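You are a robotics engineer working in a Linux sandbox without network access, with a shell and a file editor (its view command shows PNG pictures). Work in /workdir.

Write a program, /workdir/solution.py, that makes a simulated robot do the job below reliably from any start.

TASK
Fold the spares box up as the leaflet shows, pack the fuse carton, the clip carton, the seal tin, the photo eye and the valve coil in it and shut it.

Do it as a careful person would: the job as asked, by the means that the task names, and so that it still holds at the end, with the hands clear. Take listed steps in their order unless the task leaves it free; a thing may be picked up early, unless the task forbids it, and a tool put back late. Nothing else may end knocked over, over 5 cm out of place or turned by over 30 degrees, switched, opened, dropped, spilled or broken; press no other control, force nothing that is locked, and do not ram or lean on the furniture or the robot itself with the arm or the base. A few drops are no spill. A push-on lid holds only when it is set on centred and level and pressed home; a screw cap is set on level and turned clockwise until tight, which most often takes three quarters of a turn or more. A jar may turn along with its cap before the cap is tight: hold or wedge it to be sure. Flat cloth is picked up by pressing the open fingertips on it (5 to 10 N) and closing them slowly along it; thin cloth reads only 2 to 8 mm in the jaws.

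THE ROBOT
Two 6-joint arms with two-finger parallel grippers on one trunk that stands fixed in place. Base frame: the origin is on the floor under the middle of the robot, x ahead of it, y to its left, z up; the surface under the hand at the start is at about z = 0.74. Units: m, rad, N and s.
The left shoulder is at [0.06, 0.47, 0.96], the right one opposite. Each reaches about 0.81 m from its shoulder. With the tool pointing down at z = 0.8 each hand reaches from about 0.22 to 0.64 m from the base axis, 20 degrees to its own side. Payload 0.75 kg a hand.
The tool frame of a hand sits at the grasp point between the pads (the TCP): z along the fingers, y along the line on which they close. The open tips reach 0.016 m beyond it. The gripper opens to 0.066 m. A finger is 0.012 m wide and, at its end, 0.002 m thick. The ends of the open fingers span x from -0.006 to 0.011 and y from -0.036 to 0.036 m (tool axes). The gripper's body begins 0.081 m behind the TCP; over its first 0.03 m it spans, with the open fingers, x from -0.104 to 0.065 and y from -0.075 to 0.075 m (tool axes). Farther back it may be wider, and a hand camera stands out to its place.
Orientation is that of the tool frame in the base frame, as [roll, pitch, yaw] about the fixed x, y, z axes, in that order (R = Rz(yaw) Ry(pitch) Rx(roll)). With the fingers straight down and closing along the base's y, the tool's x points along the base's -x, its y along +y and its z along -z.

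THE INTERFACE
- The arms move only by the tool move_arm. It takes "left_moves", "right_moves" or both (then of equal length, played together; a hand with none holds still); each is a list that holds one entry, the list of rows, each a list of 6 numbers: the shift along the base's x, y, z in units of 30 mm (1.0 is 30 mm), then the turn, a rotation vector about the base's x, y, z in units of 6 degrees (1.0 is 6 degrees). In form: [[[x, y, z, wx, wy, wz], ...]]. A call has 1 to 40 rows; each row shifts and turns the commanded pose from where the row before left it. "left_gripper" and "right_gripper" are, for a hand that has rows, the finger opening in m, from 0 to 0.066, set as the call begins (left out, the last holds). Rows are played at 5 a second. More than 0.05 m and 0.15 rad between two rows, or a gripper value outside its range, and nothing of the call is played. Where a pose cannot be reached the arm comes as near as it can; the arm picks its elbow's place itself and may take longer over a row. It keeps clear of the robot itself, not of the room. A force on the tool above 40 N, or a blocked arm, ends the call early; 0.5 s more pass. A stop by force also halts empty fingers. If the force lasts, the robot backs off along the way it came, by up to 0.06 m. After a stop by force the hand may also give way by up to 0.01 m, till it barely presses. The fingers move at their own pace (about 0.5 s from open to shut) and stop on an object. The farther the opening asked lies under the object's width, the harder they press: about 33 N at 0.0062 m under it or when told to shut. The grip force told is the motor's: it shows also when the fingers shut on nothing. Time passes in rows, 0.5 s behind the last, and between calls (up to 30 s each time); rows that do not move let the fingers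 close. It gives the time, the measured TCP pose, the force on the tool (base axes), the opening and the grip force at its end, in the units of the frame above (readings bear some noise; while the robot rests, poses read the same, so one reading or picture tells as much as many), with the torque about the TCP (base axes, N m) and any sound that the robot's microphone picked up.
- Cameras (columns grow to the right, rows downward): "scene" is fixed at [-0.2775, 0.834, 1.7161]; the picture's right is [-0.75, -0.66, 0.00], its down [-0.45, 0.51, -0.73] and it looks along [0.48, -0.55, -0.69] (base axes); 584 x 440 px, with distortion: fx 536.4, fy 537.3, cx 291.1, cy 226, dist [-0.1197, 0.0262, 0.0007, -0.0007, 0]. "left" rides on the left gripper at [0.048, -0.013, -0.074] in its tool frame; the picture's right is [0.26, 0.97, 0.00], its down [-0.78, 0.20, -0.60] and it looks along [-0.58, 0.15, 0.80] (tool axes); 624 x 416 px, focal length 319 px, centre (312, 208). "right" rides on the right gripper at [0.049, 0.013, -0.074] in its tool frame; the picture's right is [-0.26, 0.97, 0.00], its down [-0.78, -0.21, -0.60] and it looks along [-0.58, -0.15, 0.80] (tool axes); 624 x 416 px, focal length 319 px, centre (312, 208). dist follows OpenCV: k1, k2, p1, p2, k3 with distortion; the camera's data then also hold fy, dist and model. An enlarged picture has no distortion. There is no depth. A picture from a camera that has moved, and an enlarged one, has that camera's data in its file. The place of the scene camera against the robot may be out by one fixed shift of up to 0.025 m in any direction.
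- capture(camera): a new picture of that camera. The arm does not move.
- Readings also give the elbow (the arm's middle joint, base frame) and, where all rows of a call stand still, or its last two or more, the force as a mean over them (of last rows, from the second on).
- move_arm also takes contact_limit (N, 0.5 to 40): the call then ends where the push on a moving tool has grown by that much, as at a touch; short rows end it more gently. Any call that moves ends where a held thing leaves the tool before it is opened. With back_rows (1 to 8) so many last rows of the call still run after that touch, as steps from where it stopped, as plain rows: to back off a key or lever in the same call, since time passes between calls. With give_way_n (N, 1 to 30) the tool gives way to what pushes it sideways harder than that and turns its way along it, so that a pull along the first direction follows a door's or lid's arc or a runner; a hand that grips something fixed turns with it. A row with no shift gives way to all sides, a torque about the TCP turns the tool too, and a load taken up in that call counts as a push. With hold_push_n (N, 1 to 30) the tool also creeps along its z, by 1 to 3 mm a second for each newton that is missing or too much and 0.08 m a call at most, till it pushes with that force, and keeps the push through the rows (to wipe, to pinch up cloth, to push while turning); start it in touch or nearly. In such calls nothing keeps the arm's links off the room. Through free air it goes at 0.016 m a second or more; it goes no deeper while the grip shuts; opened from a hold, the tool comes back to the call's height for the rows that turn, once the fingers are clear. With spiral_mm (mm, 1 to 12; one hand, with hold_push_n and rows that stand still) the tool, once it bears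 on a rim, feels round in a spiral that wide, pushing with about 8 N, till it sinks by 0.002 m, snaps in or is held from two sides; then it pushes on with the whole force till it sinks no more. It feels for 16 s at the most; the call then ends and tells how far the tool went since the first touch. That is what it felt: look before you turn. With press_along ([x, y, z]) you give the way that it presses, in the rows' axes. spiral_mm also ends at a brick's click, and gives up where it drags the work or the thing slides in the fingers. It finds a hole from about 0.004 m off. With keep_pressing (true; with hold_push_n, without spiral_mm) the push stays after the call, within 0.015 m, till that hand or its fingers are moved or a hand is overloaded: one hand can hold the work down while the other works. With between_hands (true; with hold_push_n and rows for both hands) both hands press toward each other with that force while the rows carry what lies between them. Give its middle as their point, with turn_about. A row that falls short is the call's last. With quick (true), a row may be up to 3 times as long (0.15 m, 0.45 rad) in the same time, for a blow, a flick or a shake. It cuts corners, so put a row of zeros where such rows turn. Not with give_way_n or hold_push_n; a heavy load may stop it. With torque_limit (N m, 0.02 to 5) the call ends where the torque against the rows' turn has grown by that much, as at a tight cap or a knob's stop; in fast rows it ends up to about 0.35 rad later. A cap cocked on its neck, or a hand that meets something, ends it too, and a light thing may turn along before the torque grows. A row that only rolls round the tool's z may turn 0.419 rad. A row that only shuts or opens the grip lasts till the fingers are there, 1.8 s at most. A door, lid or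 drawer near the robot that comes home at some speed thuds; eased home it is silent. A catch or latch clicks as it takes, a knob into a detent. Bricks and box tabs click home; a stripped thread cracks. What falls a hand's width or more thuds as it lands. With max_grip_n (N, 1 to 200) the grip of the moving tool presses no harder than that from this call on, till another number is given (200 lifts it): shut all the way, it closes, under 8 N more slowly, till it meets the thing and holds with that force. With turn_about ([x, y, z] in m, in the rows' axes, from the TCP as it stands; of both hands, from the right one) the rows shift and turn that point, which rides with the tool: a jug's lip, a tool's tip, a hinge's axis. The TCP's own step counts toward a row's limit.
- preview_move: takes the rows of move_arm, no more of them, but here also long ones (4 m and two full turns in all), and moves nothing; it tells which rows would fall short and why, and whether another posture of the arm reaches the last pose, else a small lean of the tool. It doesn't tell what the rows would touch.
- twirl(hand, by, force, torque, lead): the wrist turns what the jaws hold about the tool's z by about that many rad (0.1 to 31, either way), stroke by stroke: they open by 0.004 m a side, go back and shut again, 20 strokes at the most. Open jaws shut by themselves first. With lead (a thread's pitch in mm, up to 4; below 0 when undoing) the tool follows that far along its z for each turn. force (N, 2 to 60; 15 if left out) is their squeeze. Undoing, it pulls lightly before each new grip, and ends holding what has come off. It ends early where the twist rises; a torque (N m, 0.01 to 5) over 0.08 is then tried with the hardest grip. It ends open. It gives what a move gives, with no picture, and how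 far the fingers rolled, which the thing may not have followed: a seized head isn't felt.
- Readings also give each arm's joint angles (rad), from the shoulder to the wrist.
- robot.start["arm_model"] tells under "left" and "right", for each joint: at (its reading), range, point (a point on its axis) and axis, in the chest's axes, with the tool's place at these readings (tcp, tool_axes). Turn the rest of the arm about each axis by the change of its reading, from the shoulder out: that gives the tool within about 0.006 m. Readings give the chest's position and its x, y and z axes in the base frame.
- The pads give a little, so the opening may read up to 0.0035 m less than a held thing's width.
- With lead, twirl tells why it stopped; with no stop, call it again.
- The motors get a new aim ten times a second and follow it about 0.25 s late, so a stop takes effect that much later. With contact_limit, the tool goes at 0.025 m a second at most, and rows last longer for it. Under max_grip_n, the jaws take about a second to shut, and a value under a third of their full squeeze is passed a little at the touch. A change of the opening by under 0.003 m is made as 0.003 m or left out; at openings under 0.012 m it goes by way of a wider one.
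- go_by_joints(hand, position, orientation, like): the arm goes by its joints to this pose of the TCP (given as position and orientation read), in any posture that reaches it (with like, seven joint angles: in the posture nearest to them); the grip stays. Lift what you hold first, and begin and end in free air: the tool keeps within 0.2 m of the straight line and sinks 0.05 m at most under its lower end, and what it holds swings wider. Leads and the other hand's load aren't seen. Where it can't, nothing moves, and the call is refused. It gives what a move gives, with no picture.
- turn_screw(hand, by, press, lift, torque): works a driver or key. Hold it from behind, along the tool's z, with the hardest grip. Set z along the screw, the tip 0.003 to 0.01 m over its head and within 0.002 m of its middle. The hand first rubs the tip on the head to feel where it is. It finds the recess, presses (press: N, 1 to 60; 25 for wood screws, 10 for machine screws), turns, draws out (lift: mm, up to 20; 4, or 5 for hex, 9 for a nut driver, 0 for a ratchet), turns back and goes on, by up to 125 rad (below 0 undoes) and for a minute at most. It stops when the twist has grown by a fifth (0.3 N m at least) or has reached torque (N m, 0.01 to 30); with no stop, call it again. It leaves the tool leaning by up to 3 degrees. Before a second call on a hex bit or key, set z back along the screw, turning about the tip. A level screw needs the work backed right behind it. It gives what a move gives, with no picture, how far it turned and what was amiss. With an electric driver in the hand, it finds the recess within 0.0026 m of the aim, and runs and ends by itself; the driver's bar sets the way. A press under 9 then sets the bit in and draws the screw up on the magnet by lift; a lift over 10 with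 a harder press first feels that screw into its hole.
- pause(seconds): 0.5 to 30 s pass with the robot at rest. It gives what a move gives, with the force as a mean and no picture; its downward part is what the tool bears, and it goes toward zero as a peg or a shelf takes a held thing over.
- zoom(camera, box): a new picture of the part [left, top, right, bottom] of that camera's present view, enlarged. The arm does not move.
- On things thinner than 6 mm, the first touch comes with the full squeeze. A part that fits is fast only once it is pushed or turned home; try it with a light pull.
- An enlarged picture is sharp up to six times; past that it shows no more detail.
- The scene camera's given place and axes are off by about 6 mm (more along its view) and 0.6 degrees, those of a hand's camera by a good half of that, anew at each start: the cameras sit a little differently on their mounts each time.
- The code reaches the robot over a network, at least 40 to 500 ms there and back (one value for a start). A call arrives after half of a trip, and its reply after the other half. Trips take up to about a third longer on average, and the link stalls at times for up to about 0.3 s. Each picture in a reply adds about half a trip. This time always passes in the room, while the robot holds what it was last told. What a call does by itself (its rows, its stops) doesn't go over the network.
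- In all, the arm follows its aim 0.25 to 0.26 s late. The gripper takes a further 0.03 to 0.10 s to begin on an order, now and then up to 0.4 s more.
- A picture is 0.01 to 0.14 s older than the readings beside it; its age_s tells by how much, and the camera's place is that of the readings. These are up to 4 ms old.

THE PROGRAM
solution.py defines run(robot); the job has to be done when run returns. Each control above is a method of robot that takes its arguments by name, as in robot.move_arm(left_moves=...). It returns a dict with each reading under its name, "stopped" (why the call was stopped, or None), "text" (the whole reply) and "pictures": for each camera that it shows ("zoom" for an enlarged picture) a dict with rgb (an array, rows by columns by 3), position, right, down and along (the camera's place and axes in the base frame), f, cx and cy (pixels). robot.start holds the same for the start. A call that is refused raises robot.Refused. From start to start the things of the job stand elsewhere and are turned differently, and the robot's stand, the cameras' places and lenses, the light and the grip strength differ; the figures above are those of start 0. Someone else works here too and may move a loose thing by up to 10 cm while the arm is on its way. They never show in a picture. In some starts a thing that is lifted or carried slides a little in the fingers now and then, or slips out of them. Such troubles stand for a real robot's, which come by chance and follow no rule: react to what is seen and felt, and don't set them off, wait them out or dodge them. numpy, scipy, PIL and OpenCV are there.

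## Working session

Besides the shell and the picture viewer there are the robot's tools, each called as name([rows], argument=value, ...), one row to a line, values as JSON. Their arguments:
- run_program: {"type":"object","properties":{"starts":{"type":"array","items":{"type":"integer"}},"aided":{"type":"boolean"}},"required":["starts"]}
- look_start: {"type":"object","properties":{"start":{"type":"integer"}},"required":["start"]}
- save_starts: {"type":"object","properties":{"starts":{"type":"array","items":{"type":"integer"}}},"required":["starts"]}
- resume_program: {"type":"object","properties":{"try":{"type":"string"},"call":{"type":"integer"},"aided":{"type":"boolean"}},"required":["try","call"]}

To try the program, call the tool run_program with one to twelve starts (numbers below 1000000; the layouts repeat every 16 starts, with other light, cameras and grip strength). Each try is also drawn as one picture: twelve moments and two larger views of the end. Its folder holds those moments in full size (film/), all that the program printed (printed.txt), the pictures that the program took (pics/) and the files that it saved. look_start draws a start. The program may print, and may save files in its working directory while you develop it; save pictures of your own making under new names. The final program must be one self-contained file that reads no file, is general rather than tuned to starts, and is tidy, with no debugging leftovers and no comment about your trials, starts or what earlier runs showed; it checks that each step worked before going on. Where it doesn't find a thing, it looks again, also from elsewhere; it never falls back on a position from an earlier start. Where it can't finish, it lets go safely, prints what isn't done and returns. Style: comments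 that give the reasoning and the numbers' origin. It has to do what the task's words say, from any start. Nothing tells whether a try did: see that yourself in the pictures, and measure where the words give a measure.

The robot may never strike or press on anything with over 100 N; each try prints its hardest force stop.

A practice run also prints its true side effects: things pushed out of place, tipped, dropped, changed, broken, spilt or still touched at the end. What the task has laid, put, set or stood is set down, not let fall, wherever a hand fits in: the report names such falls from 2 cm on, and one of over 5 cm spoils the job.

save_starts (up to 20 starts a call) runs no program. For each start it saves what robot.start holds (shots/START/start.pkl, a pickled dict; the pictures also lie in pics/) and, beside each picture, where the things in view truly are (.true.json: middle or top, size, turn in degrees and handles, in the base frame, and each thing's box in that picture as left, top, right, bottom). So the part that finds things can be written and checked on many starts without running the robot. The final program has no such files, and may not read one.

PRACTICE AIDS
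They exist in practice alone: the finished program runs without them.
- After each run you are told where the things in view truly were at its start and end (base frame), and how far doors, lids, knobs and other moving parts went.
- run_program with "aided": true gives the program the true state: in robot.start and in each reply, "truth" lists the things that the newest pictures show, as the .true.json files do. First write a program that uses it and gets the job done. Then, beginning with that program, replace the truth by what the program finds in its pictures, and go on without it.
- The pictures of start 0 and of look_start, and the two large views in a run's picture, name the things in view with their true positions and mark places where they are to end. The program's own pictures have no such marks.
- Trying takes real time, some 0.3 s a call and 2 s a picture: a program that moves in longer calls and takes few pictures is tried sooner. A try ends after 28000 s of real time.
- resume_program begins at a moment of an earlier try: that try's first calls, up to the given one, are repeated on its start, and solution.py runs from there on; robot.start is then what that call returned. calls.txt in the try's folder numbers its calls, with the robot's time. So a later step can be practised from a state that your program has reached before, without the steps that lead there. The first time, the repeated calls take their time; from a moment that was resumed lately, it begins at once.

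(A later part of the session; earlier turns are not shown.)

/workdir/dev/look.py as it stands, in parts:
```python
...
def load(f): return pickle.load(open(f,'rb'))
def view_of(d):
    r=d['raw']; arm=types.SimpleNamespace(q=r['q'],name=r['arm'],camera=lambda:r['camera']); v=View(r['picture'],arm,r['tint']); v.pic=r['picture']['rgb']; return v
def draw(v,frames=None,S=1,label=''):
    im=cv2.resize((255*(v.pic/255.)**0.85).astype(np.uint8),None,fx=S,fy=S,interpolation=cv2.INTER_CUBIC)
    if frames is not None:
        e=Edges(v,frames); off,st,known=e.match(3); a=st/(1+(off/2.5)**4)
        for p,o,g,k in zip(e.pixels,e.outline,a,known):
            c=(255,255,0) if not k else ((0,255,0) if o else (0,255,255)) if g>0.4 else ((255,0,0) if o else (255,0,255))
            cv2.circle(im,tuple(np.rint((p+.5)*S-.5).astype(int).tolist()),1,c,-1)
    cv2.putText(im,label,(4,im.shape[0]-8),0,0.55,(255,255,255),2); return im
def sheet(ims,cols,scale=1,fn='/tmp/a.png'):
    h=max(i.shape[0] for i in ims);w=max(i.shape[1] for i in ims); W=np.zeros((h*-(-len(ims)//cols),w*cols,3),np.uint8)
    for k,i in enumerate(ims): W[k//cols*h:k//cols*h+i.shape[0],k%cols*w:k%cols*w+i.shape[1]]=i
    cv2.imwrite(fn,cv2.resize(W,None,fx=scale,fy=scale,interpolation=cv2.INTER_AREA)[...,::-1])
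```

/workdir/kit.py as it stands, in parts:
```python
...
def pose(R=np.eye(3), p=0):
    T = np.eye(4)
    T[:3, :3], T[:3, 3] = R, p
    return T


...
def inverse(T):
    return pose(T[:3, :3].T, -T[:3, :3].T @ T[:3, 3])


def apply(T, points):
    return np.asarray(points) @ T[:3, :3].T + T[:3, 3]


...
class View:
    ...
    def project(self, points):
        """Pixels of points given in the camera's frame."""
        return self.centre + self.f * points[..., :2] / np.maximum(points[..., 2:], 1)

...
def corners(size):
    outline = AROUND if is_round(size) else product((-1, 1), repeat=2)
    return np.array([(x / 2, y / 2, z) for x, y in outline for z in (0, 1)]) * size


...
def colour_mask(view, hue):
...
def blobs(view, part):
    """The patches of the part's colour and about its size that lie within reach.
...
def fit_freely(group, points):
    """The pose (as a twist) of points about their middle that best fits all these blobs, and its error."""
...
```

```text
truly, parts that move: spares box inner wall turns from 90 (shut) to 0 (open) degrees: -0 at the start, -0 to 109.6 on the way, 99.3 at the end; spares box wall top turns from 90 (shut) to 0 (open) degrees: -0 at the start, -0.4 to 98.4 on the way, 79.8 at the end; spares box front wall turns from 90 (shut) to 0 (open) degrees: -0 at the start, -0.1 to 90.6 on the way, 89.6 at the end; spares box right front ear turns from 90 (shut) to 0 (open) degrees: -0 at the start, -25.7 to 151.7 on the way, 89.6 at the end; spares box left lid wing turns from 90 (shut) to 0 (open) degrees: 0 at the start, 0 to 159.9 on the way, 90.4 at the end; spares box lid turns from 90 (shut) to 0 (open) degrees: 0 at the start, -0.8 to 94.3 on the way, 94.3 at the end; spares box left back ear turns from 90 (shut) to 0 (open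) degrees: 0 at the start, -35.4 to 152.5 on the way, 89.6 at the end; spares box back wall turns from 90 (shut) to 0 (open) degrees: -0 at the start, -0.2 to 90.5 on the way, 87.8 at the end
real 2321 s calls 0:62 1:84 2:61 3:42 4:26 5:18 6:25 7:19 8:97 9:44 10:53 11:39 12:16 13:29 14:27 15:26 16:23 17:104 18:41 19:10 total 846

start 71: the program ran to its end; ended at 2013 s after 1060 calls; force stops 0; side effects: none; picture: runs/084_start71/film.png
truly, at the start (base frame, m): spares box middle [0.433, -0.065, 0.741], turned 9.0 degrees; fuse carton middle [0.679, -0.224, 0.75], turned 23.0 degrees; spares box inside top [0.432, -0.063, 0.743], turned 9.0 degrees; clip carton middle [0.382, 0.374, 0.75], turned -86.0 degrees; seal tin middle [0.428, -0.314, 0.749], turned -85.0 degrees; photo eye middle [0.288, -0.346, 0.75], turned -147.0 degrees; valve coil middle [0.285, 0.306, 0.751], turned 171.0 degrees; spares box left lid wing middle [0.287, 0.129, 0.741], turned to 0.0 degrees (shut 90.0, open 0.0); spares box lid middle [0.399, 0.144, 0.741], turned to 0.0 degrees (shut 90.0, open 0.0); spares box left back ear middle [0.294, 0.022, 0.741], turned to 0.0 degrees (shut 90.0, open 0.0); spares box back wall middle [0.415, 0.042, 0.741], turned to -0.0 degrees (shut 90.0, open 0.0); spares box lid flap middle [0.383, 0.241, 0.741], turned to 0.0 degrees (shut 90.0, open 0.0); spares box left front ear middle [0.328, -0.19, 0.741], turned to -0.0 degrees (shut 90.0, open 0.0); spares box right lid wing middle [0.509, 0.165, 0.741], turned to 0.0 degrees (shut 90.0, open 0.0); spares box left side middle [0.311, -0.084, 0.741], turned to 0.0 degrees (shut 90.0, open 0.0); spares box right back ear middle [0.537, 0.061, 0.741], turned to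 0.0 degrees (shut 90.0, open 0.0)
truly, at the end (base frame, m): spares box middle [0.367, -0.004, 0.741], turned 1.0 degrees; photo eye middle [0.288, -0.346, 0.75], turned -147.0 degrees; valve coil middle [0.485, 0.431, 0.751], turned 169.0 degrees; spares box lid flap middle [0.364, 0.289, 0.763], turned to 74.4 degrees (shut 90.0, open 0.0); spares box left lid wing middle [0.275, 0.209, 0.762], turned to 94.4 degrees (shut 90.0, open 0.0); spares box lid middle [0.365, 0.207, 0.741], turned to 0.0 degrees (shut 90.0, open 0.0); spares box wall top middle [0.368, -0.083, 0.795], turned to 79.8 degrees (shut 90.0, open 0.0); spares box front wall middle [0.368, -0.086, 0.768], turned to 89.6 degrees (shut 90.0, open 0.0); spares box back wall middle [0.366, 0.104, 0.741], turned to -0.0 degrees (shut 90.0, open 0.0); spares box inner wall middle [0.368, -0.079, 0.77], turned to 99.3 degrees (shut 90.0, open 0.0); spares box left back ear middle [0.299, 0.073, 0.768], turned to 89.7 degrees (shut 90.0, open 0.0)
truly, parts that move: spares box left lid wing turns from 90 (shut) to 0 (open) degrees: 0 at the start, 0 to 160.7 on the way, 94.4 at the end; spares box lid turns from 90 (shut) to 0 (open) degrees: 0 at the start, -0.1 to 0.1 on the way, 0 at the end; spares box left back ear turns from 90 (shut) to 0 (open) degrees: 0 at the start, -37.2 to 152.3 on the way, 89.7 at the end; spares box back wall turns from 90 (shut) to 0 (open) degrees: -0 at the start, -0.5 to 1 on the way, -0 at the end; spares box lid flap turns from 90 (shut) to 0 (open) degrees: 0 at the start, 0 to 127.8 on the way, 74.4 at the end; spares box left front ear turns from 90 (shut) to 0 (open) degrees: -0 at the start, -37.2 to 151.8 on the way, 89.6 at the end; spares box right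 lid wing turns from 90 (shut) to 0 (open) degrees: 0 at the start, 0 to 168.2 on the way, 99.6 at the end; spares box left side turns from 90 (shut) to 0 (open) degrees: 0 at the start, 0 to 149 on the way, 90.1 at the end
FAILED 15 pack the seal tin the seal tin is not to be found
real 2286 s calls 0:61 1:68 2:109 3:48 4:68 5:19 6:26 7:19 8:95 9:46 10:43 11:40 12:16 13:53 14:91 total 1056

start 72: the program ran to its end; ended at 1942 s after 1020 calls; force stops 3, the hardest at 42 N; side effects: none; picture: runs/084_start72/film.png
truly, at the start (base frame, m): spares box middle [0.398, -0.128, 0.741], turned 33.0 degrees; fuse carton middle [0.519, -0.382, 0.75], turned -179.0 degrees; spares box inside top [0.397, -0.127, 0.743], turned 33.0 degrees; clip carton middle [0.431, 0.3, 0.75], turned -23.0 degrees; seal tin middle [0.404, -0.389, 0.749], turned 163.0 degrees; photo eye middle [0.282, -0.557, 0.75], turned -131.0 degrees; valve coil middle [0.247, 0.211, 0.751], turned 90.0 degrees; spares box left front ear middle [0.353, -0.285, 0.741], turned to -0.0 degrees (shut 90.0, open 0.0); spares box wall top middle [0.473, -0.244, 0.741], turned to -0.0 degrees (shut 90.0, open 0.0); spares box inner wall middle [0.489, -0.269, 0.741], turned to -0.0 degrees (shut 90.0, open 0.0); spares box front wall middle [0.457, -0.219, 0.741], turned to -0.0 degrees (shut 90.0, open 0.0); spares box left side middle [0.295, -0.195, 0.741], turned to 0.0 degrees (shut 90.0, open 0.0); spares box lid middle [0.284, 0.05, 0.741], turned to 0.0 degrees (shut 90.0, open 0.0); spares box back wall middle [0.34, -0.037, 0.741], turned to -0.0 degrees (shut 90.0, open 0.0); spares box left lid wing middle [0.188, -0.008, 0.741], turned to 0.0 degrees (shut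 90.0, open 0.0); spares box left back ear middle [0.237, -0.104, 0.741], turned to 0.0 degrees (shut 90.0, open 0.0)
truly, at the end (base frame, m): spares box middle [0.371, -0.002, 0.741], turned 2.0 degrees; spares box wall top middle [0.374, -0.08, 0.794], turned to 91.7 degrees (shut 90.0, open 0.0); spares box front wall middle [0.374, -0.084, 0.768], turned to 89.5 degrees (shut 90.0, open 0.0); spares box back wall middle [0.369, 0.081, 0.768], turned to 87.7 degrees (shut 90.0, open 0.0); spares box inner wall middle [0.374, -0.076, 0.768], turned to 87.5 degrees (shut 90.0, open 0.0); spares box lid flap middle [0.374, -0.072, 0.768], turned to 86.1 degrees (shut 90.0, open 0.0)
truly, parts that move: spares box left front ear turns from 90 (shut) to 0 (open) degrees: -0 at the start, -69.5 to 152.9 on the way, 89.6 at the end; spares box wall top turns from 90 (shut) to 0 (open) degrees: -0 at the start, -0.1 to 97.9 on the way, 91.7 at the end; spares box inner wall turns from 90 (shut) to 0 (open) degrees: -0 at the start, -0 to 110.7 on the way, 87.5 at the end; spares box front wall turns from 90 (shut) to 0 (open) degrees: -0 at the start, -0.1 to 90.7 on the way, 89.5 at the end; spares box left side turns from 90 (shut) to 0 (open) degrees: 0 at the start, 0 to 158.2 on the way, 90.1 at the end; spares box lid turns from 90 (shut) to 0 (open) degrees: 0 at the start, -1 to 93.7 on the way, 93.7 at the end; spares box back wall turns from 90 (shut) to 0 (open) degrees: -0 at the start, -1.4 to 90.5 on the way, 87.7 at the end; spares box left lid wing turns from 90 (shut) to 0 (open) degrees: 0 at the start, 0 to 161.5 on the way, 91.1 at the end
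real 2380 s calls 0:61 1:110 2:94 3:49 4:27 5:16 6:27 7:21 8:116 9:104 10:51 11:45 12:33 13:25 14:32 15:31 16:22 17:95 18:42 19:9 total 1010
```

```bash
cd /workdir; for r in 67 68 71 64; do echo "== $r"; awk '/TRICK/{f=1} f' runs/084_start$r/log.txt | grep -E "TRICK|TROUBLE|PROPPED|=====|STOP" | cut -c1-200 | head -32; done
```

```text
== 67
  TRICK fumble (70, 78, 62)
  TROUBLE ('a part has slipped or met something',) ['step:2075', 'move_part:1971', 'set_down:1959', 'play:472']
772 1570s views:1208>travel:1163 | l [85,71,130,19,70,125] e105.8 w66/0 F[-3,4,0] bw=0 ns=91 fs=91 B=(288,95,741,2,0)  STOP stopped in row 4 (left hand): the force on the tool passed its limit a
  TROUBLE ('a hand met something',) ['find_part:1818', 'views:1208', 'travel:1163', 'play:481']
  TROUBLE ('a part has slipped or met something',) ['put_aside:2034', 'move_part:1971', 'set_down:1958', 'play:472']
  PROPPED 5 clip carton None (array([354., 148.,  14.]), 179)
844 1694s move_part:1966>pick_up:1946 | l [46,9,34,112,18,36] e29.0 w66/0 F[-1,2,4] bw=0 fs=88 B=(296,148,811,-9,46)  STOP stopped in row 7 (left hand): the force on the tool passed its limit a
  TROUBLE ('a hand met something',) ['move_part:1966', 'pick_up:1946', 'go:484', 'play:481']
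883 1760s views:1208>travel:1163 | l [29,95,185,-20,51,182] e58.9 w66/0 F[-3,5,0] nbe=84 B=(315,206,742,1,0)  STOP stopped in row 11 (left hand): the force on the tool passed its limit 
  TROUBLE ('a hand met something',) ['find_part:1818', 'views:1208', 'travel:1163', 'play:481']
  PROPPED 4 clip carton None (array([261., 234.,  15.]), 177)
  PROPPED 4 clip carton None (array([261., 234.,  15.]), 177)
  PROPPED 4 clip carton None (array([261., 234.,  15.]), 177)
  PROPPED 4 clip carton None (array([261., 234.,  15.]), 177)
== 68
  TRICK fumble (0, 287, 52)
  TROUBLE ('a part has slipped or met something',) ['step:2075', 'move_part:1971', 'set_down:1959', 'play:472']
  TROUBLE ('the seal tin was not between the fingers',) ['until:1388', 'step:2075', 'move_part:1966', 'pick_up:1949']
  PROPPED 5 seal tin None (array([ 327., -178.,   27.]), 84)
  PROPPED 4 seal tin None (array([ 327., -178.,   27.]), 84)
  PROPPED 4 seal tin None (array([ 327., -178.,   27.]), 84)
  PROPPED 4 seal tin None (array([ 327., -178.,   27.]), 84)
  PROPPED 4 seal tin (array([ 328., -177.,   23.]), 81) (array([ 327., -178.,   27.]), 84)
===== 16 pack the photo eye
===== 17 pack the valve coil
  TROUBLE ('the valve coil was not between the fingers',) ['step:2082', 'put_aside:2034', 'move_part:1966', 'pick_up:1949']
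  TROUBLE ('the valve coil was not between the fingers',) ['pack:2090', 'until:1394']
== 71
  TRICK fumble (0, 0, 60)
  TROUBLE ('a part has slipped or met something',) ['step:2075', 'move_part:1971', 'set_down:1959', 'play:472']
  PROPPED 4 clip carton (array([377.,  18.,  22.]), 27) (array([375.,  17.,  24.]), 24)
===== 15 pack the seal tin
  TRICK fumble (-92, 200, 52)
  TROUBLE ('a part has slipped or met something',) ['step:2075', 'move_part:1971', 'set_down:1959', 'play:472']
  PROPPED 5 seal tin None (array([290., 201.,  27.]), 84)
  PROPPED 4 seal tin None (array([290., 201.,  27.]), 84)
  PROPPED 4 seal tin None (array([290., 201.,  27.]), 84)
  PROPPED 4 seal tin None (array([290., 201.,  27.]), 84)
  PROPPED 4 seal tin None (array([290., 201.,  27.]), 84)
  PROPPED 4 seal tin None (array([290., 201.,  27.]), 84)
  PROPPED 4 seal tin None (array([290., 201.,  27.]), 84)
  PROPPED 4 seal tin None (array([290., 201.,  27.]), 84)
  PROPPED 4 seal tin None (array([290., 201.,  27.]), 84)
  PROPPED 4 seal tin None (array([290., 201.,  27.]), 84)
  PROPPED 4 seal tin None (array([290., 201.,  27.]), 84)
  PROPPED 4 seal tin None (array([290., 201.,  27.]), 84)
  PROPPED 4 seal tin None (array([290., 201.,  27.]), 84)
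  PROPPED 4 seal tin None (array([290., 201.,  27.]), 84)
  PROPPED 4 seal tin None (array([290., 201.,  27.]), 84)
  TROUBLE ('the seal tin is not to be found',) ['pack:2090', 'until:1392', 'look_again:2087', 'find_part:1825']
== 64
  TRICK fumble (92, 230, 52)
  TROUBLE ('a part has slipped or met something',) ['step:2075', 'move_part:1971', 'set_down:1959', 'play:472']
  PROPPED 5 photo eye None (array([373.,  50.,  33.]), 2)
777 1675s move_part:1966>pick_up:1946 | l [1,59,44,1,0,46] e36.1 w59/0 F[1,-2,4]   STOP stopped in row 7 (left hand): the force on the tool passed its limit a
  TROUBLE ('a hand met something',) ['move_part:1966', 'pick_up:1946', 'go:484', 'play:481']
  TROUBLE ('the photo eye was not between the fingers',) ['step:2082', 'put_aside:2034', 'move_part:1966', 'pick_up:1949']
  TROUBLE ('a part has slipped or met something',) ['move_part:1971', 'set_down:1957', 'go:484', 'play:472']
===== 17 pack the valve coil
===== 18 shut the lid
===== 19 press it home
```

```bash
cd /workdir && sed -n 295,420p src/e_sight.py
```

```text
# The parts in the task's order. Size: of the coloured body, without plug or pins. Hue: in
# degrees, None for black. Slot: x and row in the box. Three narrow parts share the right row
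# and two broad ones the left, which leaves room for a finger on both sides of each.
Part = namedtuple('Part', 'name size hue slot')
RED, ORANGE, GREEN, BLUE = 0, 23, 135, 220
PARTS = [Part('fuse carton', (56, 36, 20), RED, (0, -1)),
         Part('clip carton', (60, 40, 20), BLUE, (32, 1)),
         Part('seal tin', (47, 47, 18), GREEN, (-32, 1)),
         Part('photo eye', (44, 30, 20), ORANGE, (48, -1)),
         Part('valve coil', (36, 30, 21), None, (-48, -1))]
# How a part lies. The pose's origin is in the middle of its underside, with x along it.
Lie = namedtuple('Lie', 'pose size propped', defaults=[False])
# A patch in a view: how far its outline reaches in each direction, where it is, a pixel's size there.
Blob = namedtuple('Blob', 'view outline middle pixel')
AROUND = np.array([(cosd(a), sind(a)) for a in range(0, 360, 15)])


def is_round(size):
    return size[0] == size[1]


def corners(size):
    outline = AROUND if is_round(size) else product((-1, 1), repeat=2)
    return np.array([(x / 2, y / 2, z) for x, y in outline for z in (0, 1)]) * size


def middle_of(lie):
    return apply(lie.pose, lie.size[2] / 2 * UP)


def colour_mask(view, hue):
    hues, saturation, value = cv2.split(cv2.cvtColor(view.rgb.astype(np.float32), cv2.COLOR_RGB2HSV))

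    def near(hue, spread):
        return (abs((hues - hue + 180) % 360 - 180) < spread) & (saturation > 0.23) & (value > 0.1)

    if hue is None:
        return (value < 0.55) & (saturation * value < 0.12)
    if hue != ORANGE:
        return near(hue, 11 if hue == RED else 30)
    # The nearer a pixel comes to the card's hue of 31, the stronger its colour has to be.
    # Where red blurs into card it makes orange, too.
    return (near(hue, 11) & (saturation * value * (31 - hues) > 2.4)
            & (cv2.dilate(near(RED, 11).astype(np.uint8), np.ones((5, 5))) == 0))


def blobs(view, part):
    """The patches of the part's colour and about its size that lie within reach.

    Shaded rims of the card are black too, and may tie a black part to other dark things. So
    those patches are also given without what is thinner than 5 and than 9 pixels.
    """
    long, broad, high = part.size
    mask = cv2.morphologyEx(colour_mask(view, part.hue).astype(np.uint8), cv2.MORPH_CLOSE, np.ones((3, 3)))
    for thinnest in (1, 5, 9) if part.hue is None else (1,):
        thick = cv2.morphologyEx(mask, cv2.MORPH_OPEN, cv2.getStructuringElement(cv2.MORPH_ELLIPSE, (thinnest,) * 2))
        for contour in cv2.findContours(thick, cv2.RETR_EXTERNAL, cv2.CHAIN_APPROX_SIMPLE)[0]:
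            rim = contour[:, 0].astype(float)
            middle = view.ground((rim.min(axis=0) + rim.max(axis=0)) / 2, high / 2)
            pixel = apply(inverse(view.camera), middle)[2] / view.f
            whole = 0 < rim.min() and (rim < view.size - 1).all()
            within_reach = 170 < middle[0] < 760 and abs(middle[1]) < 660
            if whole and within_reach and 0.8 * broad < np.ptp(rim, axis=0).max() * pixel < 2.2 * long:
                yield Blob(view, (rim @ AROUND.T).max(axis=0) + 0.5, middle, pixel)  # the rim joins pixels' middles


def overhang(blob, points):
    """How far the points reach beyond the blob in each direction."""
    pixels = blob.view.project(apply(inverse(blob.view.camera), points))
    return ((pixels @ AROUND.T).max(axis=0) - blob.outline) * blob.pixel


def measure_part(view, part):
    """How the part lies, from the blob whose outline fits its shape; or None."""
    long, broad, high = part.size
    best, lie = 1.8, None  # a blurred edge is off by up to 1 mm; a partly hidden part by more
    # A part that has fallen may lie on its side; that has to fit clearly better.
    stances = ((part.size, 0), ((long, high, broad), 0.5))
    for blob, (size, handicap), yaw in product(blobs(view, part), stances, (0, 0.8, 1.6, 2.4)):
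        points = corners(size)
        fit = least_squares(lambda x: overhang(blob, apply(on_table(*x), points)), (*blob.middle[:2], yaw),
                            x_scale=(1, 1, 0.05), ftol=1e-3, max_nfev=15)
        error = np.sqrt(np.mean(fit.fun ** 2)) + handicap
        if error < best:
            best, lie = error, Lie(on_table(*fit.x), size)
    return lie


def fit_freely(group, points):
    """The pose (as a twist) of points about their middle that best fits all these blobs, and its error."""
    def excess(x, scale=1):
        return np.concatenate([overhang(blob, apply(nudge(x), scale * points)) for blob in group])

    def misfit(x):  # some of the part may be hidden, so reaching beyond a blob counts as 2 mm at most
        over = excess(x)
        return np.minimum(over, 2 * np.tanh(over / 2))

    # Roughly where it is, then which ways it may be turned, then the likeliest of those exactly.
    middle = least_squares(lambda p: excess(np.r_[p, 0, 0, 0], 0.7), group[0].middle).x
    guesses = [np.r_[middle, turn] for turn in product(np.arange(-1.6, 1.7, 0.4), repeat=3)]
    fits = [least_squares(misfit, guess, x_scale=np.repeat((1, 0.05), 3), ftol=1e-3, max_nfev=40)
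            for guess in sorted(guesses, key=lambda x: abs(excess(x)).sum())[:10]]
    best = min(fits, key=lambda fit: fit.cost)
    return best.x, np.sqrt(np.mean(best.fun ** 2))


def measure_propped(views, part):
    """How a part lies that has fallen against something; or None. That takes three views or more."""
    below = pose(p=-part.size[2] / 2 * UP)
    patches = [found for view in views if (found := list(blobs(view, part)))]
    groups = {}
    for seed in sum(patches, []):  # a raised part seems to lie elsewhere from each side
        nearest = [min(found, key=lambda blob: length(blob.middle - seed.middle)) for found in patches]
        group = [blob for blob in nearest if length(blob.middle - seed.middle) < 50]
        if len(group) >= 3:
            groups[tuple(map(id, group))] = group
    best, lie = 1.3, None
    for group in groups.values():
        x, error = fit_freely(group, apply(below, corners(part.size)))
        if error < best and 5 < x[2] < 90:
            best, lie = error, Lie(nudge(x) @ below, part.size, True)
    return lie
```

```bash
cd /workdir && awk '/TRICK/{f=1} f' runs/084_start67/log.txt | head -36 | cut -c1-190; echo; awk '/===== 17/{f=1} f' runs/084_start68/log.txt | grep -E "PART.*coil|pick_up|TROUBLE|SEE" | head -40 | cut -c1-170
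```

```text
  TRICK fumble (70, 78, 62)
674 1415s move_part:1971>set_down:1959 | l [53,73,82,91,77,82] e2.5 w39/11 F[-6,7,0]   
675 1416s move_part:1971>set_down:1959 | l [52,72,61,91,75,61] e1.8 w39/12 F[-7,7,1]   
676 1417s move_part:1971>set_down:1959 | l [39,70,62,104,76,61] e2.1 w66/0 F[-5,4,0] fbe=88 B=(372,-3,741,-1,0)  
677 1418s move_part:1971>set_down:1959 | l [35,73,105,101,79,106] e2.7 w66/0 F[7,-8,-1]   
678 1422s move_part:1971>set_down:1959 | l [67,78,105] e4.5 w0/6 F[4,-4,-1]   
679 1423s move_part:1971>set_down:1959 | l [72,73,111] e5.0 w0/5 F[-1,1,-2]   
  TROUBLE ('a part has slipped or met something',) ['step:2075', 'move_part:1971', 'set_down:1959', 'play:472']
680 1424s let_go:1187>relax:497 | l [73,73,111] e1.5 w0/5 F[5,-5,0]   
681 1426s pack:2090>let_go:1190 | l [73,76,151] e1.2 w0/5 F[7,-7,0]   
682 1427s let_go:1191>withdraw:1171 | l [77,157,153] e6.5 w0/6 F[7,-5,0]   
683 1429s views:1208>travel:1163 | r [-32,-126,226,34,-125,220] e3.4 w66/0 F[-6,-5,-2]   
  SEE 685 ok [370.1  -1.8  -0.7] err [-0.1 -0.3  0. ] wall top 94(79) inner wall 94(100) near front ear 85(90)
686 1432s look_about:1804>withdraw:1171 | r [-28,-190,227,37,-197,217] e1.9 w66/0 F[7,5,0]   
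687 1433s views:1208>travel:1160 | l [69,205,150] e1.5 w0/5 F[7,-5,-1]   
688 1439s views:1208>travel:1163 | l [-11,132,208,-30,70,215] e5.9 w66/0 F[-5,5,-2]   
  PART 690 fuse carton [373. -29.]  err [ 1.7 -2.1] yaw -0
  PART 690 clip carton [444.  12.]  err [ 2.4 -1.1] yaw 1
691 1447s come_over:1939>travel:1163 | l [43,18,82,108,17,81] e1.9 w66/0 F[-8,8,0]   
  PART 693 clip carton [442.  13.]  err [-0.2 -0. ] yaw 0
694 1450s move_part:1966>pick_up:1945 | l [40,30,39,106,28,39] e2.7 w66/0 F[1,-1,2]   
695 1451s move_part:1966>pick_up:1945 | l [38,29,37,104,27,37] e1.6 w66/0 F[0,0,2]   
696 1452s move_part:1966>pick_up:1945 | l [40,28,37,106,25,37] e1.8 w66/0 F[-5,5,1]   
697 1453s move_part:1966>pick_up:1945 | l [38,29,34,104,27,34] e4.6 w66/0 F[9,-9,-3]   
698 1455s move_part:1966>pick_up:1946 | l [39,21,10,104,19,11] e3.7 w66/0 F[-6,7,1]   
699 1456s move_part:1966>pick_up:1946 | l [39,21,10,105,19,10] e3.2 w66/0 F[-4,6,2]   
700 1457s move_part:1966>pick_up:1946 | l [40,21,9,105,19,9] e2.0 w66/0 F[0,-1,2]   
701 1458s move_part:1966>pick_up:1946 | l [38,23,6,104,21,6] e2.0 w66/0 F[-7,8,2]   
702 1464s move_part:1966>pick_up:1947 | l [50,21,5,92,20,5] e1.8 w42/11 F[-4,6,2] B=(366,-2,741,-1,0)  
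703 1466s move_part:1971>set_down:1957 | l [50,23,72,92,21,71] e7.8 w42/10 F[2,-1,-5] bw=-2 B=(366,0,805,-1,1)  
704 1468s move_part:1971>set_down:1958 | l [10,44,78,52,44,77] e1.6 w42/11 F[8,-8,-4] B=(328,20,812,1,1)  
705 1470s move_part:1971>set_down:1960 | l [10,43,25,52,44,25] e5.2 w42/11 F[1,-1,1] B=(328,20,759,1,2)  
706 1471s move_part:1971>set_down:1960 | l [11,46,20,53,45,20] e1.6 w42/11 F[-5,6,-1] B=(328,22,754,0,2)  
707 1472s move_part:1971>set_down:1960 | l [12,42,22,54,42,22] e2.6 w42/10 F[-5,6,1] bw=-1 B=(329,19,755,0,2)  
708 1472s move_part:1971>set_down:1960 | l [11,42,20,53,43,19] e1.4 w42/10 F[1,-1,1] B=(328,19,754,1,2)  
709 1474s move_part:1971>set_down:1961 | l [11,44,10,53,45,10] e0.7 w42/11 F[0,0,2] bw=0 B=(329,21,745,1,1)  

  PART 984 valve coil [401. 370.]  err [-4.   2.2] yaw -1
  PART 987 valve coil [401. 369.]  err [-3.5  1.3] yaw -1
  PART 990 valve coil [401. 369.]  err [-3.8  1.8] yaw 0
991 2136s move_part:1966>pick_up:1945 | l [-159,-372,38,-171,-307,39] e1.9 w66/0 F[-5,2,2]   
992 2137s move_part:1966>pick_up:1945 | l [-155,-371,40,-167,-306,40] e3.0 w66/0 F[0,0,-4]   
993 2138s move_part:1966>pick_up:1945 | l [-160,-369,40,-172,-304,41] e2.4 w66/0 F[6,-2,-4]   
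994 2139s move_part:1966>pick_up:1945 | l [-158,-373,40,-170,-308,40] e2.3 w66/0 F[5,-1,-3]   
995 2141s move_part:1966>pick_up:1946 | l [-160,-371,5,-172,-306,6] e3.5 w66/0 F[0,0,2]   
996 2142s move_part:1966>pick_up:1946 | l [-155,-371,7,-167,-306,7] e3.3 w66/0 F[1,1,-3]   
997 2143s move_part:1966>pick_up:1946 | l [-159,-371,9,-171,-306,9] e1.3 w66/0 F[4,-1,-4]   
998 2147s move_part:1966>pick_up:1947 | l [-164,-352,10,-170,-323,10] e3.7 w30/9 F[2,-2,1]   
  PART 1007 valve coil [490. 367.]  err [-4.9  1.6] yaw 1
  SEE 1010 ok [451.3  -4.4 161.7] err [-0.5 -0.3 -0. ] wall top 93(79) inner wall 95(100) near front ear 84(90) far front ear 84(90)
  PART 1013 valve coil [491. 368.]  err [-3.9  2.1] yaw -0
  PART 1016 valve coil [491. 368.]  err [-3.5  2.3] yaw 3
1017 2186s move_part:1966>pick_up:1945 | l [-84,-334,40,-74,-398,40] e0.6 w66/0 F[2,0,3]   
1018 2188s move_part:1966>pick_up:1946 | l [-86,-334,8,-77,-399,8] e2.3 w66/0 F[-1,0,2]   
1019 2189s move_part:1966>pick_up:1946 | l [-84,-332,8,-74,-397,9] e1.2 w66/0 F[-6,1,2]   
1020 2192s move_part:1966>pick_up:1947 | l [-81,-350,8,-77,-380,8] e1.1 w30/10 F[-4,1,2]   
  PART 1031 valve coil [401. 371.]  err [-3.6  0. ] yaw 4
  SEE 1034 ok [450.6  -4.6 161.7] err [-1.2 -0.6 -0.1] wall top 93(79) inner wall 95(100) near front ear 85(90) far front ear 84(90)
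  PART 1037 valve coil [400. 371.]  err [-4.6 -0.4] yaw 2
  PART 1040 valve coil [401. 372.]  err [-3.7  0.8] yaw -2
1041 2244s move_part:1966>pick_up:1945 | l [-156,-310,40,-174,-373,39] e1.4 w66/0 F[1,0,3]   
1042 2246s move_part:1966>pick_up:1946 | l [-160,-311,7,-177,-374,8] e2.8 w66/0 F[1,0,2]   
1043 2247s move_part:1966>pick_up:1946 | l [-157,-311,7,-175,-374,7] e1.0 w66/0 F[-3,1,1]   
1044 2251s move_part:1966>pick_up:1947 | l [-159,-328,8,-167,-357,7] e2.5 w30/10 F[-1,0,0]   
  PART 1053 valve coil [485. 369.]  err [-2.5 -1.4] yaw 3
  SEE 1056 ok [451.7  -5.1 161.6] err [-0.1 -1.  -0.1] wall top 93(79) inner wall 95(100) near front ear 85(90) far front ear 84(90)
  PART 1059 valve coil [483. 368.]  err [-4.2 -2.7] yaw -0
  PART 1065 valve coil [484. 367.]  err [-3.1 -3.1] yaw 1
1067 2305s move_part:1966>pick_up:1945 | l [-61,-345,38,-112,-386,38] e2.4 w66/0 F[1,0,2]   
1068 2306s move_part:1966>pick_up:1945 | l [-63,-344,37,-114,-385,38] e3.6 w66/0 F[4,-1,-3]   
1069 2307s move_part:1966>pick_up:1945 | l [-60,-343,41,-111,-384,41] e1.1 w66/0 F[6,-2,-3]   
1070 2309s move_part:1966>pick_up:1946 | l [-60,-342,9,-111,-384,8] e1.3 w66/0 F[1,0,2]   
1071 2313s move_part:1966>pick_up:1947 | l [-75,-353,7,-98,-371,7] e1.9 w30/10 F[-1,2,4]   
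  PART 1081 valve coil [400. 371.]  err [-3.1 -1.7] yaw 4
  SEE 1084 ok [451.3  -5.3 161.5] err [-0.6 -1.3 -0.2] wall top 94(79) inner wall 95(100) flap 72(75) near front ear 84(90) far front ear 84(90)
  PART 1087 valve coil [401. 369.]  err [-3.  -3.2] yaw 1
  PART 1090 valve coil [400. 371.]  err [-3.5 -1.3] yaw 3
```

```bash
cd /workdir && for f in runs/07[0-8]_start*/log.txt runs/084*/log.txt; do awk -v f=$f '/TRICK/{t=NR} /TROUBLE.*(has slipped|slipped out|lost)/{ if(!t || NR-t>9) print f, substr(prev,1,110)} {if ($1 ~ /^[0-9]+$/) prev=$0}' $f; done; awk '/TRICK/{f=1} f' runs/084_start68/log.txt | grep -E "B=|TROUBLE|PART.*tin" | head -22 | cut -c1-170
```

```text
runs/076_start36/log.txt 822 1640s move_part:1842>set_down:1828 | l [29,-219,222,-34,-204,235] e6.7 w66/0 F[0,0,-2]   
runs/076_start36/log.txt 846 1678s move_part:1842>set_down:1828 | l [33,-198,223,-31,-189,232] e5.6 w66/0 F[1,0,-4]   
runs/078_start44/log.txt 164 372s move_part:1862>set_down:1848 | l [59,428,156,18,479,151] e4.6 w66/0 F[1,-1,-3]   
runs/078_start52/log.txt 768 1584s move_part:1862>set_down:1848 | l [22,-218,224,-41,-201,237] e7.6 w66/0 F[5,-4,0]   
runs/078_start54/log.txt 658 1302s move_part:1862>set_down:1849 | r [-40,-205,232,23,-221,219] e5.4 w66/0 F[1,1,-3]   
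runs/084_start64/log.txt 857 1837s move_part:1971>set_down:1957 | l [11,27,72,22,23,72] e7.4 w12/0 F[0,0,-2] B=(377,-3,741,0,0)  
runs/084_start67/log.txt 801 1622s move_part:1971>set_down:1958 | l [208,328,85] e6.8 w0/0 F[-6,1,1] bw=3 lid=4 nbe=89 B=(289,145,742,-
runs/084_start68/log.txt 105 231s move_part:1971>set_down:1957 | l [22,-374,213,-14,-319,220] e5.6 w66/0 F[-1,0,-2]   
755 1664s move_part:1971>set_down:1959 | r [30,299,45,-26,265,57] e2.5 w66/0 F[-2,-1,0] B=(369,3,742,177,0)  
  TROUBLE ('a part has slipped or met something',) ['step:2075', 'move_part:1971', 'set_down:1959', 'play:472']
  PART 774 seal tin [ 361. -281.]  err [ 9.2 -3.8] yaw 76
  PART 786 seal tin [ 360. -282.]  err [ 8.5 -4.3] yaw -43
791 1735s move_part:1966>pick_up:1947 | r [15,284,6,14,287,6] e3.0 w4/15 F[-2,0,0] flap=88 B=(446,-6,742,162,0)  
  TROUBLE ('the seal tin was not between the fingers',) ['until:1388', 'step:2075', 'move_part:1966', 'pick_up:1949']
792 1736s let_go:1187>relax:497 | r [14,285,6] e0.4 w3/14 F[3,1,2] B=(451,-7,741,161,0)  
793 1737s pack:2090>let_go:1190 | r [25,283,46,21,293,45] e0.8 w11/0 F[4,2,-2] bw=1 lid=1 flap=80 B=(452,-6,741,161,0)  
  PART 926 seal tin [ 396. -442.]  err [1.4 1.4] yaw -35
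  PART 935 seal tin [ 396. -444.]  err [ 1.3 -0.1] yaw 40
  PART 951 seal tin [430.  31.]  err [-0.  -1.2] yaw -35
  TROUBLE ('the valve coil was not between the fingers',) ['step:2082', 'put_aside:2034', 'move_part:1966', 'pick_up:1949']
  TROUBLE ('the valve coil was not between the fingers',) ['pack:2090', 'until:1394']
```

```bash
cd /workdir && cat dev/look.py | head -40; cat dev/v.py; grep -n "PROPPED 5" -B14 runs/084_start71/log.txt | grep -E "^[0-9]+-[0-9]+ " | tail -6 | cut -c1-80; grep -n "PROPPED 5" -B14 runs/084_start64/log.txt | cut -c1-120 | tail -14
```

```text
"""offline helpers for saved views"""
import sys,glob,pickle,types; sys.path.insert(0,'/workdir')
import numpy as np, kit
from kit import *
np.set_printoptions(linewidth=220,suppress=True,legacy='1.25')
def load(f): return pickle.load(open(f,'rb'))
def view_of(d):
    r=d['raw']; arm=types.SimpleNamespace(q=r['q'],name=r['arm'],camera=lambda:r['camera']); v=View(r['picture'],arm,r['tint']); v.pic=r['picture']['rgb']; return v
def draw(v,frames=None,S=1,label=''):
    im=cv2.resize((255*(v.pic/255.)**0.85).astype(np.uint8),None,fx=S,fy=S,interpolation=cv2.INTER_CUBIC)
    if frames is not None:
        e=Edges(v,frames); off,st,known=e.match(3); a=st/(1+(off/2.5)**4)
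        for p,o,g,k in zip(e.pixels,e.outline,a,known):
            c=(255,255,0) if not k else ((0,255,0) if o else (0,255,255)) if g>0.4 else ((255,0,0) if o else (255,0,255))
            cv2.circle(im,tuple(np.rint((p+.5)*S-.5).astype(int).tolist()),1,c,-1)
    cv2.putText(im,label,(4,im.shape[0]-8),0,0.55,(255,255,255),2); return im
def sheet(ims,cols,scale=1,fn='/tmp/a.png'):
    h=max(i.shape[0] for i in ims);w=max(i.shape[1] for i in ims); W=np.zeros((h*-(-len(ims)//cols),w*cols,3),np.uint8)
    for k,i in enumerate(ims): W[k//cols*h:k//cols*h+i.shape[0],k%cols*w:k%cols*w+i.shape[1]]=i
    cv2.imwrite(fn,cv2.resize(W,None,fx=scale,fy=scale,interpolation=cv2.INTER_AREA)[...,::-1])
"""show saved views (with optional mask of hue): python dev/v.py RUN n1,n2 [hue] """
import sys; sys.path.insert(0,'/workdir')
from dev.look import *
ims=[]
for n in sys.argv[2].split(','):
    d=load(glob.glob('runs/%s*/data/%03d_view.pkl'%(sys.argv[1],int(n)))[0]); v=view_of(d); ims.append(draw(v,label=n))
    if len(sys.argv)>3:
        m=colour_mask(v,eval(sys.argv[3])); im=ims[-1]//2; im[m]=(0,255,255); ims.append(im)
sheet(ims,2 if len(ims)<5 else 3,1 if len(ims)<5 else .8)
775-830 1622s look_about:1804>withdraw:1171 | r [-30,-187,228,35,-196,218] e1.9 
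776-831 1625s views:1208>travel:1163 | l [-125,249,217,-146,187,224] e3.5 w66/0 
777-834 1629s views:1208>travel:1163 | l [-146,224,219,-130,161,225] e2.0 w66/0 
780-837 1634s views:1208>travel:1163 | l [-115,295,212,-168,258,218] e3.7 w66/0 
782-840 1640s views:1208>travel:1163 | l [-151,192,217,-102,149,224] e2.9 w66/0 
784-843 1646s views:1208>travel:1163 | l [-58,292,211,-124,291,217] e3.1 w66/0 F
650-  SEE 681 ok [373.4  -2.    0.2] err [0.5 0.3 0.1] wall top 94(80) inner wall 94(100) near front ear 85(90)
651-682 1514s look_about:1804>withdraw:1171 | r [-28,-189,228,37,-197,219] e3.4 w66/0 F[7,5,0]   
652-683 1517s views:1208>travel:1163 | l [-67,88,209,-90,26,216] e1.7 w66/0 F[-3,5,-1]   
653-  PART 685 fuse carton [375. -33.]  err [ 1.7 -3.3] yaw -0
654-686 1522s views:1208>travel:1163 | l [-94,37,209,-79,-26,215] e3.7 w66/0 F[-3,7,-1]   
655-  PART 688 fuse carton [376. -31.]  err [ 2.1 -0.9] yaw 0
656-689 1527s views:1208>travel:1163 | l [-16,116,205,-70,79,212] e4.3 w66/0 F[-5,5,-2]   
657-  PART 691 fuse carton [374. -34.]  err [ 0.2 -4.3] yaw -1
658-692 1535s views:1208>travel:1163 | l [-28,45,224,23,2,230] e2.5 w66/0 F[-5,5,0]   
659-  PART 694 fuse carton [373. -30.]  err [-1.  -0.2] yaw -0
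660-  PART 694 seal tin [338.  41.]  err [-2.4  1.6] yaw -63
661-695 1542s views:1208>travel:1163 | l [40,116,205,-25,116,212] e3.3 w66/0 F[-6,5,0]   
662-  PART 697 fuse carton [373. -35.]  err [-1.1 -5.3] yaw -2
663:  PROPPED 5 photo eye None (array([373.,  50.,  33.]), 2)
```

```bash
cd /workdir && python - <<'E'
import sys; sys.path.insert(0,'/workdir')
from dev.look import *
ims=[]
for run,ns,part in (('084_start71',(833,836,839,842,845),PARTS[2]),('084_start64',(685,688,691,694,697),PARTS[3]),('084_start68',(774,786),PARTS[2])):
    vs=[]
    for n in ns:
        d=load('runs/%s/data/%03d_view.pkl'%(run,n)); v=view_of(d); vs.append(v); t=d['truth'].get(part.name)
        c=1000*np.array(t['centre'])-(0,0,740)+(*d['gauge'][:2],0) if t else c
        p=v.project(apply(inverse(v.camera),c[None]))[0].round().astype(int)
        im=draw(v); m=colour_mask(v,part.hue); im2=im//2; im2[m]=(0,255,255)
        crop=lambda i:cv2.resize(cv2.getRectSubPix(i,(110,110),tuple(map(float,p))),None,fx=1.6,fy=1.6)
        ims.append(np.vstack([crop(im),crop(im2)])); print(run,n,[ (b.middle.round(),round(np.ptp(b.outline)*b.pixel)) for b in blobs(v,part)].__len__())
    g=[b for v in vs for b in list(blobs(v,part))[:1]]
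    if len(g)>2:
        x,e=fit_freely(g,apply(pose(p=-part.size[2]/2*UP),corners(part.size))); print(x.round(1),e,c)
sheet(ims,6)
E
```

```text
084_start71 833 1
084_start71 836 1
084_start71 839 1
084_start71 842 1
084_start71 845 1
[294.  199.3  25.3  -0.7   1.   -1. ] 1.4333712179696396 [289.91870962 200.59633983  27.        ]
084_start64 685 1
084_start64 688 1
084_start64 691 1
084_start64 694 1
084_start64 697 1
[370.6  46.3  37.8  -0.4   0.3   1.2] 1.3820491389478182 [372.69408706  50.01572807  33.        ]
084_start68 774 1
084_start68 786 1
```

View /tmp/a.png

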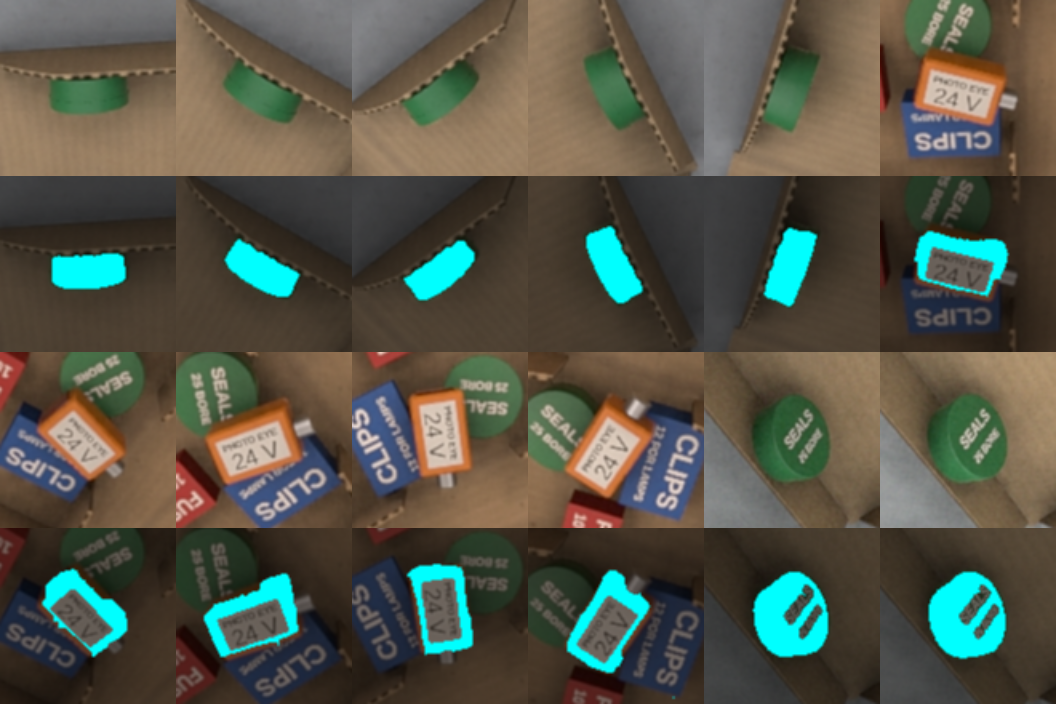

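```bash
cd /workdir && cat dev/st.sh; for a in "62 2" "71 2" "72 9"; do set -- $a; echo "== $a"; awk -v s="===== $2 " 'index($0,"=====")==1{f=(index($0,s)==1)} f' runs/084_start$1/log.txt | grep -E "SEE|TROUBLE|STOP|square.*press|sweep.*pause|pinch.*travel" | cut -c1-150 | head -34; done
```

```text
#!/bin/bash
# dev/st.sh RUN step [width] : compact log of a step
f=$(ls -d /workdir/runs/$1*|head -1)/log.txt
awk "/===== $2 /,/===== $(($2+1)) /" $f | sed -E 's/ [0-9]+s [a-z_]+:[0-9]+>/ /; s/:[0-9]+//; s/ \| / /; s/ +$//; s/STOP stopped in row/STOP/' | cut -c1-${3:-150}
== 62 2
143 239s square:1330>press:1271 | r [-1,-34,11] e5.4 w0/20 F[6,8,-3]   
144 240s square:1330>press:1271 | r [-1,-32,12] e3.4 w0/19 F[4,6,-2]   
145 241s square:1330>press:1271 | r [-1,-28,14] e2.1 w0/19 F[5,8,-2]   
146 243s square:1330>press:1275 | r [-1,-31,3] e1.9 w0/19 F[1,1,20]   
148 249s square:1330>press:1275 | l [0,200,3] e0.7 w0/18 F[-2,3,17]   
  SEE 156 ok [385.  -24.5  11.2] err [  2.1 -26.7 -16.9] 
161 277s square:1330>press:1271 | r [0,-31,14] e0.8 w0/19 F[-2,-1,-3]   
162 279s square:1330>press:1275 | r [0,-31,2] e1.9 w0/19 F[0,1,27] B=(389,-29,741,11,0)  
164 284s square:1330>press:1271 | l [0,202,14] e1.9 w0/19 F[-1,1,-4]   
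165 286s square:1330>press:1275 | l [0,199,3] e1.3 w0/19 F[4,-3,17]   
  SEE 176 ok [379.3 -34.6   6.6] err [ 0.3 -4.5 -3.1] 
  SEE 185 ok [356.1 -33.    6.9] err [ 0.6 -0.2 -0. ] 
186 317s pinch:1435>travel:1163 | r [88,-54,13,154,-54,11] e2.5 w66/0 F[-7,-6,2]   
  SEE 209 ok [350.8 -34.8   4.5] err [1.6 0.3 0. ] far side 0(0)
210 359s pinch:1435>travel:1163 | r [89,-47,12,155,-47,9] e7.9 w66/0 F[-7,-6,2]   
  SEE 233 ok [343.  -37.7   1.3] err [ 1.5 -0.1  0. ] far side -0(0)
  SEE 242 ok [361.3 -37.2   1.2] err [ 1.1 -0.4  0.1] 
243 406s pinch:1435>travel:1163 | r [87,-51,16,153,-50,14] e7.2 w66/0 F[-6,-6,1] B=(365,-41,741,1,0)  
  SEE 259 ok [358.8 -38.   -0.2] err [ 0.9  0.1 -0. ] far side -1(0)
260 433s pinch:1435>travel:1163 | r [91,-52,12,156,-52,10] e3.4 w66/0 F[-8,-6,1]   
  SEE 277 ok [357.  -39.6  -1.9] err [ 1.8 -0.6  0.1] far side 3(4)
278 464s pinch:1435>travel:1163 | r [88,-53,10,154,-52,8] e3.3 w66/0 F[-7,-7,3]   
  SEE 299 ok [350.  -41.2  -5.4] err [ 1.1 -0.6 -0.1] far side 13(13)
  SEE 306 ok [367.8 -36.9  -5.6] err [ 1.3 -0.4 -0.3] 
311 524s fold_flat:1520>sweep:1492 pause fs=143 ffe=-19 fbe=-19  
  SEE 315 ok [365.7 -37.9  -6.8] err [ 1.5 -0.1  0. ] far side 85(84) far front ear -7(-6) far back ear -7(-6)
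321 549s fold_flat:1520>sweep:1492 pause fs=147 ffe=-28 fbe=-28  
  SEE 325 ok [365.  -37.6  -6.7] err [0.8 0.2 0. ] far side 89(87) far front ear -13(-13) far back ear -12(-12)
== 71 2
133 227s square:1330>press:1271 | r [-1,-33,14] e2.7 w0/25 F[4,3,-2]   
134 229s square:1330>press:1275 | r [0,-32,2] e2.2 w0/25 F[-2,-3,21]   
136 235s square:1330>press:1275 | l [0,202,3] e2.1 w0/26 F[-2,3,18]   
  SEE 145 ok [372.8 -39.7   3.1] err [-9.6  2.7  1.7] 
  SEE 153 ok [359.8 -32.9   3.2] err [ 0.4 -0.3  0.1] 
154 266s pinch:1435>travel:1163 | r [87,-52,14,153,-51,11] e4.8 w66/0 F[-6,-5,2]   
  SEE 169 ok [355.1 -33.3   1.6] err [ 0.7 -0.4 -0.1] far side 0(0)
170 294s pinch:1435>travel:1163 | r [85,-50,13,151,-49,10] e6.9 w66/0 F[-6,-5,2]   
  SEE 193 ok [348.2 -35.   -1. ] err [ 0.6 -0.3  0.2] far side -1(0)
  SEE 199 ok [365.5 -38.7  -1.3] err [ 0.4 -0.8  0. ] 
200 340s pinch:1435>travel:1163 | r [89,-49,12,154,-49,10] e6.3 w66/0 F[-7,-5,2]   
  SEE 221 ok [364.  -38.8  -2. ] err [ 0.3 -0.7  0.1] far side 11(10)
225 392s fold_flat:1520>sweep:1492 pause fs=141 ffe=-14 fbe=-14  
  SEE 229 ok [360.7 -40.3  -4.2] err [ 0.8 -0.7 -0.1] far side 83(83) far front ear -1(-0) far back ear -1(-0)
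234 417s fold_flat:1520>sweep:1492 pause fs=147 ffe=-29 fbe=-29  
  SEE 238 ok [360.7 -39.9  -4.3] err [ 0.7 -0.4 -0.2] far side 88(87) far front ear -14(-13) far back ear -13(-13)
== 72 9
  SEE 538 ok [405.8 -52.    4.7] err [10.8 -9.4  5.6] wall top 96(79) inner wall 91(100) near front ear 86(90)
539 1030s pinch:1435>travel:1163 | l [-142,253,7,-84,252,10] e1.6 w58/0 F[-2,3,1]   
546 1037s fold_flat:1520>pinch:1443 | l [-137,252,1,-82,252,4] e3.4 w56/10 F[-2,2,6]   STOP stopped in row 1 (left hand): the force on the tool passed
  SEE 565 ok [404.9 -52.8   4.4] err [ 9.9 -9.8  5.5] wall top 96(79) inner wall 92(100) near front ear 86(90) near wing 1(2)
566 1078s pinch:1435>travel:1163 | l [-141,252,7,-83,252,11] e1.6 w58/0 F[-2,3,2] nwg=1  
572 1090s fold_flat:1520>pinch:1453 | l [-142,255,4,-85,253,4] e7.3 w57/0 F[2,-2,-1] B=(406,-51,742,5,0)  STOP stopped in row 2 (left hand): the force
  SEE 590 ok [405.9 -53.8   4.4] err [10.1 -9.3  5.6] wall top 96(79) inner wall 92(100) near front ear 86(90) near wing 1(1)
591 1129s pinch:1435>travel:1163 | l [-141,249,11,-83,248,13] e4.9 w58/0 F[-3,3,2]   
597 1136s fold_flat:1520>pinch:1442 | l [-142,255,2,-85,255,3] e7.4 w58/0 F[-3,2,7]   STOP stopped in row 2 (left hand): the force on the tool passed 
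  SEE 617 ok [407.3 -58.7   3.3] err [ 10.3 -11.    5.7] wall top 96(79) inner wall 92(100) near front ear 86(90) near wing 14(16)
621 1196s fold_flat:1520>sweep:1492 pause nwg=162  
  SEE 625 ok [407.1 -60.    2.3] err [ 10.1 -10.7   5.7] wall top 96(79) inner wall 92(100) near front ear 86(90) near wing 97(96)
```

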